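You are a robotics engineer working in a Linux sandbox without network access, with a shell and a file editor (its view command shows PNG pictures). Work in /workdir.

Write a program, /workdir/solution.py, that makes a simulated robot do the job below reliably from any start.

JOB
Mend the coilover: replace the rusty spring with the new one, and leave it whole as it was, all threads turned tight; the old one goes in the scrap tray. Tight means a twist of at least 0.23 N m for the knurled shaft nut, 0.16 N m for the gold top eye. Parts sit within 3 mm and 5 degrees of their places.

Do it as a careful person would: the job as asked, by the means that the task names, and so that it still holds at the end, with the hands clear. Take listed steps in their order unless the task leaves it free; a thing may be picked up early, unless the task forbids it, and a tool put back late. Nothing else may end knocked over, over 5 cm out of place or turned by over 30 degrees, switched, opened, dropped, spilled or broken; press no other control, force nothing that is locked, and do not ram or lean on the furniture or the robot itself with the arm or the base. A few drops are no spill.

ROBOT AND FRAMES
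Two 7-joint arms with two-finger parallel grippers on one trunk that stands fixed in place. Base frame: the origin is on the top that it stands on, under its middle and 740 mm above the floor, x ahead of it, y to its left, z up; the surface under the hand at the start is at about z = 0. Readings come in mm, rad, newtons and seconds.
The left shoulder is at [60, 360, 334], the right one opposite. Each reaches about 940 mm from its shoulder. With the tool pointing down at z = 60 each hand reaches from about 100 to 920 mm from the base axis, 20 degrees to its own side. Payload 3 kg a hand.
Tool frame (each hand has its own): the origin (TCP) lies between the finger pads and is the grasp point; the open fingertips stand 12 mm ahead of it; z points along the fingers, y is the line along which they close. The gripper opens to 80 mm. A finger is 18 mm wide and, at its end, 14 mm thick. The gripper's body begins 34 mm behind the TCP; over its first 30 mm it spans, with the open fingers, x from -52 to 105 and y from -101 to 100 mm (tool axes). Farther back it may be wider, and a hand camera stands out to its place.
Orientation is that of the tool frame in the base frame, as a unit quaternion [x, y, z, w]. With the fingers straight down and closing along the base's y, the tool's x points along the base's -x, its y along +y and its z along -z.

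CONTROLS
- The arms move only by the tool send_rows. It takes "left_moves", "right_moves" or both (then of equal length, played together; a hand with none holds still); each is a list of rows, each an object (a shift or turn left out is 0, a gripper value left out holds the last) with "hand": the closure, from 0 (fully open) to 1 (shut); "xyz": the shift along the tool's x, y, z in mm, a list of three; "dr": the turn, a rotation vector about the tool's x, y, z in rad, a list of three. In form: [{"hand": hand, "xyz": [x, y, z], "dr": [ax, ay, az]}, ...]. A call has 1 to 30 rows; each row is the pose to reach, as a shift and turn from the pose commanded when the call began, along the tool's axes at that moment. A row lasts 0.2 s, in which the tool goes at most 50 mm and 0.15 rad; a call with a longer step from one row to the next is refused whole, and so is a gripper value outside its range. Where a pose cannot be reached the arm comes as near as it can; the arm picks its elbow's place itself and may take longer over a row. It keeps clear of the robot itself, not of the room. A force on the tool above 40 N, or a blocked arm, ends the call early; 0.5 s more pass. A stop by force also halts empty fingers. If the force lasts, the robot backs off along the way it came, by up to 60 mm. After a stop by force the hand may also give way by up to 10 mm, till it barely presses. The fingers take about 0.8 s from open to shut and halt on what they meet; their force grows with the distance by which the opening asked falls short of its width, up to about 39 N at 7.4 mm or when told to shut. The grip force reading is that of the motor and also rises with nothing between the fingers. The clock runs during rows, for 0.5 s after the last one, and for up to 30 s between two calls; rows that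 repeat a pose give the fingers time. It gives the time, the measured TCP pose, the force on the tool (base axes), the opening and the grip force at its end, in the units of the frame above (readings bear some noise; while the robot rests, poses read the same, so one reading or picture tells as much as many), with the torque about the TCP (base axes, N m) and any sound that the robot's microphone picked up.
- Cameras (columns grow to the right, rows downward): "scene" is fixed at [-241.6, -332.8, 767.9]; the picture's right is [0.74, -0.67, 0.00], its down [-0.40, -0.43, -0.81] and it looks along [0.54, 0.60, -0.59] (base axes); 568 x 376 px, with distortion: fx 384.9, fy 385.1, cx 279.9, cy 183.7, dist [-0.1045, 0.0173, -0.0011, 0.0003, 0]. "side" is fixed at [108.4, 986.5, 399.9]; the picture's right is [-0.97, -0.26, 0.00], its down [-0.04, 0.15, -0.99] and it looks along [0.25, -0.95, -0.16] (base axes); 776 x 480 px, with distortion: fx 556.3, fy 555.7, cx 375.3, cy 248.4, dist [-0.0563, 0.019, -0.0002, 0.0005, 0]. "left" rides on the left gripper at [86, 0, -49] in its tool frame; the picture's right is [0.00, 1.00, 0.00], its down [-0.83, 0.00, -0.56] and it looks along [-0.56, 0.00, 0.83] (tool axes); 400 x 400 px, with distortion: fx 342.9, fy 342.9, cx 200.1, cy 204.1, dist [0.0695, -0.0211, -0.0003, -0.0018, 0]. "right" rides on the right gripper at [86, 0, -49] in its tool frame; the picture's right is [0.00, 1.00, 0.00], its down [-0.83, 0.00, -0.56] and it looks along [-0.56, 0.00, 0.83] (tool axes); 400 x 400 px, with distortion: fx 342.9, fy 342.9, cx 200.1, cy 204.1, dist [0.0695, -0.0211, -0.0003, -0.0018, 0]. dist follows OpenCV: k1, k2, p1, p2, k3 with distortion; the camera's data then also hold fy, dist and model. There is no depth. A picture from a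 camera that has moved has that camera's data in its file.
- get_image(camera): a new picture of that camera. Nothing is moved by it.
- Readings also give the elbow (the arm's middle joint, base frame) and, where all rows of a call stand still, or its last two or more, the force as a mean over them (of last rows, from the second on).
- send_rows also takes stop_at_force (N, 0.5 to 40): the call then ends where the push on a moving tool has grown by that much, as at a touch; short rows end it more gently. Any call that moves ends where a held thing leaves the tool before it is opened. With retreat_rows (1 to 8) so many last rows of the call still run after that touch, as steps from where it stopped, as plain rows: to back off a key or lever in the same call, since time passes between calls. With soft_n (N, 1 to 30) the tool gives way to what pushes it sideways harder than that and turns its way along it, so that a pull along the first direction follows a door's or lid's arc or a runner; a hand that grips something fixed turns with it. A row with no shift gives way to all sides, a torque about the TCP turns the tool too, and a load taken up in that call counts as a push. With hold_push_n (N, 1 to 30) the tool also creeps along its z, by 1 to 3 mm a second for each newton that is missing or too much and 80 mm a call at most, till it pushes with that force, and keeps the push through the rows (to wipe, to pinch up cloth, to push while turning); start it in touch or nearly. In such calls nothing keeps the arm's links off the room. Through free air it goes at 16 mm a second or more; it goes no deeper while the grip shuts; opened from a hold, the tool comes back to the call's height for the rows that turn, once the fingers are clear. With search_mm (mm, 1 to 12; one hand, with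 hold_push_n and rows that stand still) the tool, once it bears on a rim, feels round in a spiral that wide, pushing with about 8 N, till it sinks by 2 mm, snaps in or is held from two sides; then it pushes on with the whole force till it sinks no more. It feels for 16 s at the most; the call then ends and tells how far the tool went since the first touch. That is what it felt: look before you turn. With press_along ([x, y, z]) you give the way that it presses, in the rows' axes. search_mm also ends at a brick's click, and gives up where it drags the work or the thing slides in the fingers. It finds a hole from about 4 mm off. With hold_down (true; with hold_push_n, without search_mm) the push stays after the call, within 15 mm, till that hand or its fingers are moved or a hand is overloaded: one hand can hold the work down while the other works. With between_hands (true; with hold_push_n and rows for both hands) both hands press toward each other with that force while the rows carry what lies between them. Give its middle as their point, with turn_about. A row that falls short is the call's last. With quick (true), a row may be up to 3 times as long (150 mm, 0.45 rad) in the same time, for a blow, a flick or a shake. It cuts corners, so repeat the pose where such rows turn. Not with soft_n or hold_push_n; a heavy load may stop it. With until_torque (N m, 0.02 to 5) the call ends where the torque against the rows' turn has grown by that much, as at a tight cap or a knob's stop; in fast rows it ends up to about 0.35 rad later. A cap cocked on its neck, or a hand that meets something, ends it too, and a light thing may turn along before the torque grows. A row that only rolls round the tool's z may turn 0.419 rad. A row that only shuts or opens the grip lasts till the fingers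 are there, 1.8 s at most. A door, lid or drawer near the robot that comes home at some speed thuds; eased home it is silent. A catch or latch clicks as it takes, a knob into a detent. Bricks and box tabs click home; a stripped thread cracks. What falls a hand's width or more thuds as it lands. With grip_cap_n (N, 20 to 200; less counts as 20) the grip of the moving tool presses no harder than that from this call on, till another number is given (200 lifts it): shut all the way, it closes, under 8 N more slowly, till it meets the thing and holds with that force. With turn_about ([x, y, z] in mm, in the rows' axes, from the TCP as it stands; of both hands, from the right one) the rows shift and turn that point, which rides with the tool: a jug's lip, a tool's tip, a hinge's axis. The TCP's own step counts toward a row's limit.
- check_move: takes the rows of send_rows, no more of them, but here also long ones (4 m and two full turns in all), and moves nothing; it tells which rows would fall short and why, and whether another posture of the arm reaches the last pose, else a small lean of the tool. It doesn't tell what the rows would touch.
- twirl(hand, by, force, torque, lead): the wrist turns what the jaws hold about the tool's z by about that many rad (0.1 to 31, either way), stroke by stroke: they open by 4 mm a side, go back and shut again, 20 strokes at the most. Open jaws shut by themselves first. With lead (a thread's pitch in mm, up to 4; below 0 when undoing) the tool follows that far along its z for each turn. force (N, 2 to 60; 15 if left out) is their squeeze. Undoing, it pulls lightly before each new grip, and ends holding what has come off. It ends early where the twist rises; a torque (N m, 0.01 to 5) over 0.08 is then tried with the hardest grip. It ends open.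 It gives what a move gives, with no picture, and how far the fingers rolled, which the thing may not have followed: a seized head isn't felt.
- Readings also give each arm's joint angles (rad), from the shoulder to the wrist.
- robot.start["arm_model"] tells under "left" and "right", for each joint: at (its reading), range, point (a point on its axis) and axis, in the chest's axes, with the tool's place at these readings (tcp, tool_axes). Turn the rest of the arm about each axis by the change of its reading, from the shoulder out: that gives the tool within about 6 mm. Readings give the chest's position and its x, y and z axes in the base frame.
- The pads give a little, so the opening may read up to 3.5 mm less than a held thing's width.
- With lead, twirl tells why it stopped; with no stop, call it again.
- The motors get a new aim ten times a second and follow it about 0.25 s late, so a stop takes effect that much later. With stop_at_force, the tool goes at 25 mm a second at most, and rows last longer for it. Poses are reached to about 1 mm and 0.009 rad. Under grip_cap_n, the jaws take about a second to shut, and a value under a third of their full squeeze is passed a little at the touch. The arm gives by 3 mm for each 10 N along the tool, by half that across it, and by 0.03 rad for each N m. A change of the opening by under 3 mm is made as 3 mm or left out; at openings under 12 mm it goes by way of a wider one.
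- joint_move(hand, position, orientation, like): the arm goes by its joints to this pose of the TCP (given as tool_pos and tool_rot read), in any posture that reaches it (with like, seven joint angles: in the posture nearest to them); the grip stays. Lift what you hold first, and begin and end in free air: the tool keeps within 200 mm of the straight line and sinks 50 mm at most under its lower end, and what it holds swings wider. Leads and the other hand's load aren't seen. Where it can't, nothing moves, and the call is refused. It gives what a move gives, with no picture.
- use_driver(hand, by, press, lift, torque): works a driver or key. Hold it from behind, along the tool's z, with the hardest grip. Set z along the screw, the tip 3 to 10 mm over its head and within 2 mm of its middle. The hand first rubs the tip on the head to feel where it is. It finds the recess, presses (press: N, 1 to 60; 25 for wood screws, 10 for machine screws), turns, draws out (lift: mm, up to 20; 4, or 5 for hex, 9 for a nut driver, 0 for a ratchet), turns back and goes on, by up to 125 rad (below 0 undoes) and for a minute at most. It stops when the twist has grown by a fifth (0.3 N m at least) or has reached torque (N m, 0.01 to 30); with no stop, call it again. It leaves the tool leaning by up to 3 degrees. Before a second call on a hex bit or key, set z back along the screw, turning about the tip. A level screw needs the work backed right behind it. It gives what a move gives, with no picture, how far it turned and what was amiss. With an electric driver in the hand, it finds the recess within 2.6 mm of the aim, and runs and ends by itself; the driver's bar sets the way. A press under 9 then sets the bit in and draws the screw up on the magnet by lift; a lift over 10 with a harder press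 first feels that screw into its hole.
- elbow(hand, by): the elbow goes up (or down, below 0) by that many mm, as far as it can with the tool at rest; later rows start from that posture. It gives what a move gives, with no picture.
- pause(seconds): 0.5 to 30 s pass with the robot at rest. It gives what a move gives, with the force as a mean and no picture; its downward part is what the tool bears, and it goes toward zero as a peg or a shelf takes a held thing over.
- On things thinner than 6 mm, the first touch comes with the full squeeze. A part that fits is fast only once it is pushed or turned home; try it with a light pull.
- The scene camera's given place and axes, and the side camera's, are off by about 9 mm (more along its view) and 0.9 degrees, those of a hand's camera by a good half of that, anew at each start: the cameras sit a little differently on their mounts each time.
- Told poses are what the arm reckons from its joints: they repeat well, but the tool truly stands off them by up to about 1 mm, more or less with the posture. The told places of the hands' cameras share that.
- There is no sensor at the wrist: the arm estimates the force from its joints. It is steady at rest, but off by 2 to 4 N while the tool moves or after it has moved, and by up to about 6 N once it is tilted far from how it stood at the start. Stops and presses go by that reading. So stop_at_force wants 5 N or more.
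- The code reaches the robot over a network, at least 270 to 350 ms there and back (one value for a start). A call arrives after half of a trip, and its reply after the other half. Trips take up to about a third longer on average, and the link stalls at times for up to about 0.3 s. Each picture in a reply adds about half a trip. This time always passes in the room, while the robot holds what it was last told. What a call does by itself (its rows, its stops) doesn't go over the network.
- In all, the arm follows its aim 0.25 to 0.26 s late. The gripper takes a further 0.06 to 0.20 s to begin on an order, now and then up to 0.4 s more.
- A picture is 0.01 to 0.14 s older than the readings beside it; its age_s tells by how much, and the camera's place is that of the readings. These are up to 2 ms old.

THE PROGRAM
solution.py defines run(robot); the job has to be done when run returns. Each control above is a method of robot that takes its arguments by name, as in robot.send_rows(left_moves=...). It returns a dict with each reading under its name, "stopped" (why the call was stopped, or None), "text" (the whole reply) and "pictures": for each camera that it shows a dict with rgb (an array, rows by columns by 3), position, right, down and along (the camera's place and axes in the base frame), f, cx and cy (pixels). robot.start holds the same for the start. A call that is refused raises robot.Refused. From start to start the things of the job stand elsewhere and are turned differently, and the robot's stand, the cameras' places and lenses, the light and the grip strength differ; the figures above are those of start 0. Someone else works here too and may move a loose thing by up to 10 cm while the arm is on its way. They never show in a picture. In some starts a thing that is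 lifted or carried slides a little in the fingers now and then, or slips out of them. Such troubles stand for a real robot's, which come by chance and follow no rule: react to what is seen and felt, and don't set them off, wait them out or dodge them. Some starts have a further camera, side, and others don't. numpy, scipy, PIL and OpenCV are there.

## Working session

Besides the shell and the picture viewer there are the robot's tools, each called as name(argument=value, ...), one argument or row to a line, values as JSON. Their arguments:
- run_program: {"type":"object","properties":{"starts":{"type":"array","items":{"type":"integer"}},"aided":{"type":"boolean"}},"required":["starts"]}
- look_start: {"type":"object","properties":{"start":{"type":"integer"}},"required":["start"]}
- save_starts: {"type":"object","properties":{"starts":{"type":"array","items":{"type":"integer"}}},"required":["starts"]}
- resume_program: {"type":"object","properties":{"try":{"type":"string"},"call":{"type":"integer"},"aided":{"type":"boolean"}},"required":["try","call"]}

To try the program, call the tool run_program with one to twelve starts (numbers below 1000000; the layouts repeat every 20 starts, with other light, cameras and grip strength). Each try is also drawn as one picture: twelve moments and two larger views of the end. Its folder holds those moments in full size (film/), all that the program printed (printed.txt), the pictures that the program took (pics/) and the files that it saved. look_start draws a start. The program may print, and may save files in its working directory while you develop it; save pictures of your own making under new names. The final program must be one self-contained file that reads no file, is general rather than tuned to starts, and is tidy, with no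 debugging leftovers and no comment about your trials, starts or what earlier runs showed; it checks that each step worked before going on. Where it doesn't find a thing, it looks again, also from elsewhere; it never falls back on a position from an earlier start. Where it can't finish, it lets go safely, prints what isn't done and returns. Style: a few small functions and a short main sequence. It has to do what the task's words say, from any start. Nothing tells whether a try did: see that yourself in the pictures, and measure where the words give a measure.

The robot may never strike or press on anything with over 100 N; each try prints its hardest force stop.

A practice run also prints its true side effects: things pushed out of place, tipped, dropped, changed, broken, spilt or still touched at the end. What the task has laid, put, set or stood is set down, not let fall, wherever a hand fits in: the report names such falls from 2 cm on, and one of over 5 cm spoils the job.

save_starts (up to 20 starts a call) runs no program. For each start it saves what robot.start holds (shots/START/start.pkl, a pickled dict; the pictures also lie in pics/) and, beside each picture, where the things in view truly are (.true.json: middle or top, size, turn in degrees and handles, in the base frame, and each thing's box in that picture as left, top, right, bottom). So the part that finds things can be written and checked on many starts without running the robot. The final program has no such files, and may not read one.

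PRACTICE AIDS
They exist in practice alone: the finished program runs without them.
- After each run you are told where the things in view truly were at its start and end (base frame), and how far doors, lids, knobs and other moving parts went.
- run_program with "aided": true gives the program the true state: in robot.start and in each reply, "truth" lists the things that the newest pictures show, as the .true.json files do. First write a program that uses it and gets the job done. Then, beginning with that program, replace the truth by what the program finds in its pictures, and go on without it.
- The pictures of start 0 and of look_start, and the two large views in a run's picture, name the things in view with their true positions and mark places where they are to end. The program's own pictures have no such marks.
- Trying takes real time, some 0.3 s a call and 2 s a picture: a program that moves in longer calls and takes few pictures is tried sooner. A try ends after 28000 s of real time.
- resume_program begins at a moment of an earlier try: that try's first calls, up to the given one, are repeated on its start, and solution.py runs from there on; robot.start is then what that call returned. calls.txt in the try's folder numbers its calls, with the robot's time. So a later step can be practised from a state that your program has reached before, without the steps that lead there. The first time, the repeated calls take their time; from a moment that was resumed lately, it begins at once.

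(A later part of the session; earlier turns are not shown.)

```bash
cd /workdir && ls && cat build.sh && wc -l src/* && ls runs | tail -30
```

```text
__pycache__
build.sh
dev
m.png
m_scene.png
pics
runs
shots
solution.py
solution_v6.py
src
src_v1
src_v2
src_v3
src_v4
src_v5
src_v6
start0
z0.png
#!/bin/bash
cd /workdir; cat src/*.py "$@" > solution.py; python3 -m py_compile solution.py
  202 src/a_parts.py
  242 src/b_view.py
  192 src/c_arm.py
  236 src/d_bench.py
  339 src/e_job.py
 1211 total
045_start307
045_start308
045_start309
045_start310
045_start311
046_start320
046_start321
046_start322
046_start323
046_start325
046_start327
046_start328
046_start329
046_start333
046_start334
046_start335
046_start336
047_start334
048_start340
048_start341
048_start343
048_start344
048_start345
048_start347
048_start348
048_start349
048_start350
048_start353
048_start354
048_start356
```

```bash
cd /workdir && cat src/a_parts.py src/b_view.py
```

```text
"""Mends the coilover.

The right arm takes the parts off one by one, parks them, swaps the spring and builds up again.
Discs, nut and eye are held from above. Springs and coupler sit too deep on the shaft for that: they
are held from the side and wait on the upright main spring (the "tower"), where the hand fits.
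Every part is looked at before it is taken and after it is put; one that fell is found and stood up.
The left arm only fetches what the right one cannot reach.
Lengths are in mm and in the base frame; yaw, tilt and heading are in degrees.
"""
from collections import namedtuple
from contextlib import suppress
from itertools import chain, islice, product
from operator import attrgetter

import cv2
import numpy as np
from scipy.optimize import least_squares
from scipy.spatial.transform import Rotation

# level: height of the part's foot on the damper; hold, side_hold: how far over its middle it is gripped;
# pry: how far it forces the turning jaws apart once it is tight.
Part = namedtuple('Part', 'name colour radius bore height level hold side_hold pitch turns twist pry', defaults=[0] * 5)
EYE = Part('gold top eye', 'gold', 15, 0, 40, 203, 7.5, 12, pitch=1.25, turns=4, twist=0.16, pry=1.3)
NUT = Part('knurled shaft nut', 'grey', 15.4, 4.8, 10, 192, 8.5, pitch=1.5, turns=6, twist=0.23, pry=0.8)
PERCH = Part('black top perch', 'black', 26, 5.4, 12, 180, 8)
WASHER = Part('bronze thrust washer', 'bronze', 21, 5.4, 8, 172, 10)
SEAT = Part('white spring seat', 'white', 27, 5.4, 12, 160, 12)
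MAIN = Part('yellow main spring', 'gold', 25.7, 18.8, 80, 84, 32, 30)
COUPLER = Part('red spring coupler', 'red', 28, 15.5, 16, 72, 9, 5)
RUSTY = Part('rusty spring', 'rust', 25.7, 18.8, 26, 50, 7, 13)
NEW = Part('new spring', 'blue', 25.7, 18.8, 26, 50, 7, 13)
ONE_WAY_UP = (EYE, NUT, PERCH, SEAT)
STEP = 4.3  # the length of the narrow ends of perch, seat and coupler
# What each ring stands on in the tower, and the height of its foot there.
TOWER = {MAIN: (None, 0), COUPLER: (MAIN, 76), RUSTY: (COUPLER, 88), NEW: (COUPLER, 88)}

# Least and greatest hue, saturation and brightness, with the table's grey at brightness 1.
COLOURS = {'red': ((-20, .45, .15), (12, 1, 9)), 'rust': ((13, .4, .15), (32, 1, 1.1)),
           'bronze': ((20, .4, .3), (36, 1, 9)), 'gold': ((35, .45, .2), (60, 1, 9)),
           'green': ((75, .1, .1), (185, 1, .8)), 'blue': ((200, .4, .15), (245, 1, 9)),
           'black': ((-60, 0, 0), (300, .4, .55)), 'grey': ((-60, 0, .3), (300, .25, 9)),
           'white': ((-60, 0, 1.08), (300, .3, 9)), 'paper': ((-60, 0, 1.33), (300, .3, 9))}
FAIR_FIT, GOOD_FIT, SURE_FIT = 0.17, 0.3, 0.4

TABLE, TABLE_SPAN, ROLLING_SPAN = (330, 100, 0), (330, 560, 0), (460, 640, 0)
SHAFT_TOP = 208
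TRAVEL_HEIGHT, SWING_HEIGHT = 275, 360
TIGHTEST_HEIGHT = 125  # the wrist is level with the shoulder, so the elbow is bent most
ROOMY = 16
LEEWAY = 5  # a tilted hand may let go this far over the table
UP = np.array([0., 0., 1.])

# Points of the hand, in tool axes.
CAMERA, SIGHT = np.array([86, 0, -49]), np.array([-0.56, 0, 0.83])
FINGERTIPS = np.array([(9, 0, 12), (-9, 0, 12)])
CORNERS = np.vstack([FINGERTIPS, (-50, 0, -42), (105, 0, -34)])
SIDE_POSTURES = [0.9, 0.3, 0.0, 2.4, 2.4, 1.15, 0.3], [0.9, 0.3, 0.0, 2.4, 2.4, 1.15, -2.8]
REST_POSTURE = [0.8, -0.5, -1.3, 1.7, -0.45, 1.55, 0.0]
DRAWN_IN_POSTURE = [0.0, -0.7, 0.0, 2.4, 0.0, 1.44, 0.0]

# The columns of rot are the thing's own axes: z runs through a bore, x along the eye's ring or the tray.
Pose = namedtuple('Pose', 'middle rot')
Fit = namedtuple('Fit', 'score pose')
# An arm takes a part with the tool axes rot, and sets it down on the spot with the tool axes put_rot.
Carry = namedtuple('Carry', 'arm rot spot put_rot')
score_of = attrgetter('score')


class GiveUp(Exception):
    """The job cannot be finished."""


class Retry(GiveUp):
    """A step went wrong in a way that a new look and another go may mend."""


def attitude(heading, tilt=0, roll=0):
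    """A thing's axes, with its top tilted towards the heading."""
    return Rotation.from_euler('ZYZ', [heading, tilt, roll], degrees=True).as_matrix()


def frame(yaw, tilt=0):
    """Tool axes with the camera on the yaw side and the fingers tilted from the vertical that way."""
    return attitude(yaw, -tilt) * [1, -1, -1]


def frames(*tilts):
    """Tool axes all round at these tilts, the easiest first."""
    return [frame(270 + turn, tilt) for tilt in tilts for turn in sorted(range(-180, 180, 15), key=abs)]


TOP, SIDES = frame(270), [frame(yaw, 72) for yaw in (90, 105, 75, 120, 60)]


def tilt_of(axis):
    return np.degrees(np.arccos(np.clip(axis[2], -1, 1)))


def heading_of(direction):
    return np.degrees(np.arctan2(direction[1], direction[0]))


def angle_between(a, b):
    return np.degrees(np.arccos(np.clip(((a * b).sum() - 1) / 2, -1, 1)))


def apart(a, b):
    return np.hypot(a[0] - b[0], a[1] - b[1])


def place(pose, points):
    return pose.middle + np.asarray(points) @ pose.rot.T


def upright(pose):
    return pose.rot[2, 2] > 0.999


def upside_down(pose):
    return pose.rot[2, 2] < -0.5


def level(pose):
    return abs(pose.rot[2, 2]) > 0.999


def levelled(part, rot, limit):
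    """The attitude, made exactly upright or upside down if it is within the limit of that."""
    if rot[2, 2] < 0 and part not in ONE_WAY_UP:
        rot = rot * [1, -1, -1]
    tilt = tilt_of(rot[:, 2])
    return attitude(heading_of(rot[:, 0]), 180 * (tilt > 90)) if abs(tilt - 90) > 90 - limit else rot


def extent(part, rot, direction):
    """How far the part reaches from its middle in that direction."""
    x, y, z = direction @ rot
    if part is EYE:
        return max(14.3 * np.hypot(x, z) + 6.8 * abs(y) + 5.7 * z, -20 * z)
    return np.hypot(x, y) * part.radius + abs(z) * part.height / 2


def set_down(part, spot, rot):
    return Pose(spot + extent(part, rot, -UP) * UP, rot)


def width_of(part, pose, rot):
    """The part's width between the jaws."""
    return sum(extent(part, pose.rot, side * rot[:, 1]) for side in (1, -1))


def opening_for(part):
    return 2 * part.radius + 22


def lowest(rot, points):
    """The least height of the TCP at which these points of the hand clear the table."""
    return 1.2 - (points @ rot[2]).min()


def grasp_point(part, pose, rot):
    """Where the TCP goes to hold the part; from the side it stays short, to keep the camera off the shaft."""
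    top = pose.rot[:, 2] * (-1 if upside_down(pose) else 1)
    along = rot[:, 2] @ top
    if part.side_hold and along > -0.53:
        offset = part.side_hold * top - 4 * (rot[:, 2] - along * top)
    else:
        offset = (part.hold - STEP * (part is SEAT and upside_down(pose))) * top
    point = pose.middle + offset - rot[:, 1] * (rot[:, 1] @ offset)
    if not level(pose):
        point[2] += part.bore * abs(rot[:, 1] @ top)
    return np.r_[point[:2], max(point[2], lowest(rot, FINGERTIPS))]


def put_point(part, pose, carry):
    """Where the TCP is when the carry has set the part down, and the part's pose then."""
    turn = carry.put_rot @ carry.rot.T
    end = set_down(part, carry.spot, turn @ pose.rot)
    return end.middle + turn @ (grasp_point(part, pose, carry.rot) - pose.middle), end


def look_point(part, pose, rot):
    """Where the TCP goes for the camera to see the part from close by."""
    return pose.middle + (extent(part, pose.rot, UP) + 15) * UP - 60 * rot[:, 2]


def wall_at(x):
    """A wall across the back of the table, as a very wide post."""
    return x + 1e5, 0, 1e5, 2000


def clearance(balls, posts):
    """Least gap between balls (x, y, z, radius) and upright posts (x, y, radius, height)."""
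    balls, posts = np.asarray(balls, float)[..., None, :], np.asarray(posts, float)
    beside = np.hypot(balls[..., 0] - posts[:, 0], balls[..., 1] - posts[:, 1]) - posts[:, 2]
    return (np.maximum(beside, balls[..., 2] - posts[:, 3]) - balls[..., 3]).min(axis=(-1, -2))


def in_sight(camera, points, posts):
    """Whether the line from the camera to each of the points passes no post."""
    lines = np.linspace(points, points + 0.8 * (camera - points), 12, axis=-2)
    return clearance(np.insert(lines, 3, 0, axis=-1), posts) > 0


class View:
    """A hand camera's picture, with the error of its mount (shift and turn, in its own axes) taken out."""

    def __init__(self, picture, error):
        self.picture, self.masks = picture, {}
        self.mount(error)
        rgb = cv2.GaussianBlur(picture['rgb'].astype(np.float32), (0, 0), 1.3) + 2
        pixels = rgb[:300].reshape(-1, 3)
        greyish = np.ptp(pixels, axis=1) < 0.3 * pixels.max(axis=1)
        self.rgb = rgb / np.median(pixels[greyish] if greyish.any() else pixels, axis=0)
        self.hsv = cv2.cvtColor(self.rgb, cv2.COLOR_RGB2HSV)
        self.hsv[..., 0] = (self.hsv[..., 0] + 60) % 360 - 60
        self.rgb[305:, :125] = self.rgb[305:, 275:] = np.nan  # the fingers

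    def mount(self, error):
        axes = np.column_stack([self.picture[name] for name in ('right', 'down', 'along')])
        self.origin = self.picture['position'] + axes @ error[:3]
        self.axes = axes @ Rotation.from_rotvec(error[3:]).as_matrix()

    def local(self, points):
        return (points - self.origin) @ self.axes

    def project(self, points):
        local = self.local(points)
        x, y = (local[..., k] / np.maximum(local[..., 2], 1) for k in (0, 1))
        k1, k2, p1, p2, _ = self.picture.get('dist', np.zeros(5))
        rr = np.minimum(x * x + y * y, 1.5)
        gain = 1 + k1 * rr + k2 * rr * rr
        x, y = x * gain + 2 * p1 * x * y + p2 * (rr + 2 * x * x), y * gain + p1 * (rr + 2 * y * y) + 2 * p2 * x * y
        focal = self.picture['f'], self.picture.get('fy', self.picture['f'])
        return np.stack([x, y], -1) * focal + (self.picture['cx'], self.picture['cy'])

    def sample(self, points, colour=None):
        """The picture, or the share of that colour, at a 2-D array of points in space; NaN where out of sight."""
        if colour and colour not in self.masks:
            self.masks[colour] = cv2.inRange(self.hsv, *COLOURS[colour]) / np.float32(255) + 0 * self.rgb[..., 0]
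        return cv2.remap(self.masks[colour] if colour else self.rgb, self.project(points).astype(np.float32), None,
                         cv2.INTER_LINEAR, borderValue=(np.nan,) * 3)


# Each edge is a point, the edge's direction and the normals of the two faces that meet there.
# The points of the halo lie beside the thing and should not have its colour.
# A coiled thing has many edges that look alike: its colour has to end at its outline.
Shape = namedtuple('Shape', 'colour edges halo coiled', defaults=[None, False])


def circle(radius, height, facing, count=32, bore=False):
    out = np.array([attitude(angle)[:, 0] for angle in np.arange(count) * 360 / count])
    face = np.tile(facing * UP, (count, 1))
    return np.stack([radius * out + height * UP, np.cross(face, -out if bore else out), face, out * (not bore)], 1)


def rectangle(length, width, height):
    sides = zip([attitude(90 * k)[:, 0] for k in range(4)], (length, width) * 2, (width, length) * 2)
    return np.array([(out * a / 2 + np.cross(UP, out) * t * b + height * UP, np.cross(UP, out), UP, 0 * UP)
                     for out, a, b in sides for t in np.linspace(-0.45, 0.45, 9)])


def turned(edges, rot, shift):
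    return edges @ rot.T + np.outer([1, 0, 0, 0], shift)


def shape_of(part):
    half = part.height / 2
    if part is EYE:
        ring = np.vstack([circle(radius, 6.6 * end, end, count, bore) for end in (1, -1)
                          for radius, count, bore in ((14.3, 24, False), (7.3, 10, True))])
        ring = turned(ring, attitude(90, 90), 5.7 * UP)
        return Shape(part.colour, np.vstack([ring[ring[:, 0, 2] > -5], circle(11, -half, -1, 20)]))
    edges = []
    for end in (1, -1):
        narrowed = (part, end) in ((COUPLER, 1), (COUPLER, -1), (SEAT, -1), (PERCH, 1))
        edges += [circle(part.radius, end * (half - STEP * narrowed), end),
                  circle(part.bore, end * half, end, 16, bore=True)]
    return Shape(part.colour, np.vstack(edges), coiled=part is MAIN)


def leaflet_shape():
    """The lower part of the leaning board, about the middle of its front edge."""
    slope = attitude(0, -63)
    edges, *wider = (turned(rectangle(200, 420 + more, 0)[9:], slope, 100 * slope[:, 0]) for more in (0, 40, 170, 240))
    beside, before = [np.r_[board[:9], board[18:]] for board in wider], [edges[9:18] - (gap, 0, 0) for gap in (4, 9)]
    return Shape('paper', edges, halo=np.vstack(beside + before)[:, 0])


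def lattice(middle, spans, step):
    lines = [np.arange(-(span // step), span // step + 1) * step for span in spans]
    return middle + np.stack(np.meshgrid(*lines), -1).reshape(-1, 3)


# Things that stand on the table: their shapes, and the places and headings at which they are sought.
PLATE = Shape('green', rectangle(90, 120, 8)), lattice(TABLE, TABLE_SPAN, 8), [0]
TRAY = Shape('red', rectangle(140, 110, 28)), lattice(TABLE, TABLE_SPAN, 12), range(0, 180, 15)
LEAFLET = leaflet_shape(), lattice((480, 200, 0), (160, 320, 0), 8), range(-24, 25, 3)
SPARE = shape_of(NEW), lattice(TABLE + NEW.height / 2 * UP, TABLE_SPAN, 7), [0]


def mean_seen(values, least):
    values = np.hstack(values)
    return np.nansum(values, axis=1) / np.maximum(np.isfinite(values).sum(axis=1), least)


def rate(views, shape, middles, rots, gap):
    """How well (0 to 1) the shape's edges show in the views, with its colour inside, at each of the poses."""
    point, along, face, wall = (shape.edges[:, k] @ np.swapaxes(rots, -1, -2) for k in range(4))
    point = point + middles[:, None]
    steps, tones, outlines = [], [], []
    for view in views:
        sight = view.origin - point
        on_face, on_wall = (np.einsum('...k,...k', sight, normal) for normal in (face, wall))
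        out = np.cross(along, sight)
        out *= (np.sign(on_face - on_wall) / np.linalg.norm(out, axis=2))[..., None]
        out[np.maximum(on_face, on_wall) <= 0] = np.nan
        span = max(gap, np.linalg.norm(view.origin - middles[0]) / 200)
        step = np.tanh(2 * np.linalg.norm(view.sample(point - span * out) - view.sample(point + span * out), axis=2))
        tones.append(view.sample(point - max(span, 2) * out, shape.colour))
        steps.append(step * (0.3 + 0.7 * tones[-1]))
        if shape.coiled:
            inside, beyond = (np.max([view.sample(point + depth * out, shape.colour) for depth in depths], axis=0)
                              for depths in ((-5, -9), (5, 9)))
            outlines.append(np.where(on_face * on_wall < 0, inside * (1 - beyond), np.nan))
    least = 0.5 * len(shape.edges)
    score = mean_seen(steps, least) * np.minimum(1, 0.15 + 1.5 * mean_seen(tones, least))
    if shape.coiled:
        score *= np.minimum(1, 1.5 * mean_seen(outlines, least))
    if shape.halo is not None:
        halo = shape.halo @ np.swapaxes(rots, -1, -2) + middles[:, None]
        score *= (1 - mean_seen([view.sample(halo, shape.colour) for view in views], 9)) ** 3
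    return score


def scan(views, shape, middles, rot, gap):
    """The scores of the shape at each of the middles."""
    chunks = np.array_split(middles, len(middles) // 500 + 1)
    return np.concatenate([rate(views, shape, chunk, rot, gap) for chunk in chunks])


def best_of(views, shape, middles, rot, gap):
    scores = scan(views, shape, middles, rot, gap)
    return Fit(scores.max(), Pose(middles[scores.argmax()], rot))


def refine(views, shape, pose, shift, turn):
    """Tries poses ever closer round the best, first by that shift and turn along and about x, y and z."""
    random, (middle, rot) = np.random.default_rng(0), pose
    for shrink in 0.8 ** np.arange(14):
        shifts, turns = random.normal(size=(2, 200, 3)) * shrink * np.array([shift, np.radians(turn)])[:, None]
        rots = Rotation.from_rotvec(turns).as_matrix() @ rot
        best = np.argsort(rate(views, shape, middle + shifts, rots, 0.6 * shrink * max(shift)))[-8:]
        middle = middle + shifts[best].mean(axis=0)
        rot = Rotation.from_rotvec(turns[best].mean(axis=0)).as_matrix() @ rot
    return Fit(rate(views, shape, middle[None], rot, 1.05)[0], Pose(middle, rot))


def fit_fixture(views, shape, middles, headings):
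    """The best fit of a thing that stands on the table."""
    start = max((best_of(views, shape, middles, attitude(heading), 7) for heading in headings), key=score_of)
    return refine(views, shape, start.pose, (8, 8, 0), (0, 0, np.ptp(headings[:2]) / 2))


def wall_in(view):
    """How far ahead the dark joint between table and wall runs, or 0 if it does not show."""
    ahead, across = np.arange(540., 920, 2), view.origin[1] + np.arange(-200, 100, 5)
    points = np.stack(np.meshgrid(ahead, across, [0]), -1)[:, :, 0]
    shade = np.median(np.nan_to_num(view.sample(points)).mean(axis=2), axis=0)
    dip = np.minimum(shade[:-30], shade[30:]) - shade[15:-15]
    return ahead[15 + dip.argmax()] * (dip.max() > 0.1)


def rests(part):
    """The attitudes in which the part can rest on a level surface."""
    if part is EYE:
        return ([attitude(heading) for heading in range(0, 180, 30)]
                + [attitude(heading, *lying) for lying in ((99, 90), (81, 0)) for heading in range(0, 360, 24)])
    ends = 2 if part in (PERCH, SEAT) else 1
    return ([attitude(0, 180 * end) for end in range(ends)]
            + [attitude(heading, 90) for heading in range(0, 180 * ends, 15 if part is MAIN else 22)])


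def plausible(part, fit, bench, posts):
    """The fit, marked down if it is afloat or sunk in something, or a disc on its edge: any edge looks like that."""
    middle, rot = fit.pose
    room, foot = clearance([(*middle, 0)], posts), middle[2] - extent(part, rot, -UP)
    afloat = min(room - np.hypot(part.radius, part.height / 2), foot)
    sunk = foot < -3 or (part is not MAIN and room < part.height / 4 - 4 and not bench.stacked(part, fit.pose))
    on_edge = part.height < 20 and abs(rot[2, 2]) < 0.5
    share = min(0.4 if sunk else 0.7 if on_edge else 1, np.interp(afloat, (2, 10), (1, 0.4)))
    return Fit(share * fit.score, fit.pose)


def may_show(view, part, middles):
    """Whether the view has the part's colour, and more than a plain surface, round each of the middles."""
    patch = middles[:, None] + lattice(0, (1, 1, 0), 0.5) * part.radius
    return (view.sample(patch, part.colour).mean(axis=1) > 0.1) & (view.sample(patch).std(axis=1).max(axis=1) > 0.05)


def resting_fits(views, part, bench, grid):
    """Fits of the part at rest on whatever is at the grid's points, the best first."""
    shape, spots, posts = shape_of(part), bench.surface(part, grid), bench.posts(part)
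    spots = spots[np.any([may_show(view, part, spots + 10 * UP) for view in views], axis=0)]
    spots = np.array([spot for spot in spots if any(in_sight(view.origin, spot + 8 * UP, posts) for view in views)])
    fits = []
    for rot in rests(part) if len(spots) else []:
        middles = set_down(part, spots, rot).middle
        scores = scan(views, shape, middles, rot, 3)
        fits += [plausible(part, Fit(scores[k], Pose(middles[k], rot)), bench, posts) for k in np.argsort(scores)[-40:]]
    return sorted(fits, key=score_of, reverse=True)


def distinct(fits, count, distance, angle=360):
    """The first so many fits that are that far from, or turned against, the ones before."""
    kept = []
    for fit in fits:
        if len(kept) < count and all(apart(fit.pose.middle, other.pose.middle) > distance
                                     or angle_between(fit.pose.rot, other.pose.rot) > angle for other in kept):
            kept.append(fit)
    return kept


def locate(views, part, guess, bench):
    """Where the part is: as guessed or, if that fits clearly better, at rest near by, askew or higher up."""
    def refined(starts, shift, turn):
        fits = [refine(views, shape, fit.pose, shift, turn) for fit in starts]
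        return max((plausible(part, fit, bench, posts) for fit in fits), key=score_of)

    shape, posts = shape_of(part), bench.posts(part)
    near, above = (best_of(views, shape, lattice(guess.middle + rise * UP, (12, 12, rise), 3), guess.rot, 2)
                   for rise in (0, 27))
    span = 25 if near.score > GOOD_FIT else 75
    others = distinct(resting_fits(views, part, bench, lattice(guess.middle, (span, span, 0), 5)), 3, 20, 40)
    if part in (PERCH, SEAT):
        others.append(best_of(views, shape, lattice(guess.middle, (12, 12, 0), 3), guess.rot * [1, -1, -1], 2))
    best = refined([near], (2.5, 2.5, 0), (0, 0, 12))
    for fit, lead in ((refined(others or [near], (2.5, 2.5, 0), (0, 0, 12)), 1.1 if guess is bench.poses[part] else 1),
                      (refined([near, above] + others, (4, 4, 5), (12, 12, 12)), 1.2)):
        best = fit if fit.score > lead * best.score else best
    middle, rot = best.pose.middle, levelled(part, best.pose.rot, 7)
    if part in TOWER and abs(rot[2, 2]) < 0.2:  # a lying ring is taken by the end that has more room
        rot = max(rot, rot * [1, -1, -1], key=lambda rot: clearance([(*(middle + 60 * rot[:, 2] + 50 * UP), 0)], posts))
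    return Fit(best.score, Pose(middle, rot))
```

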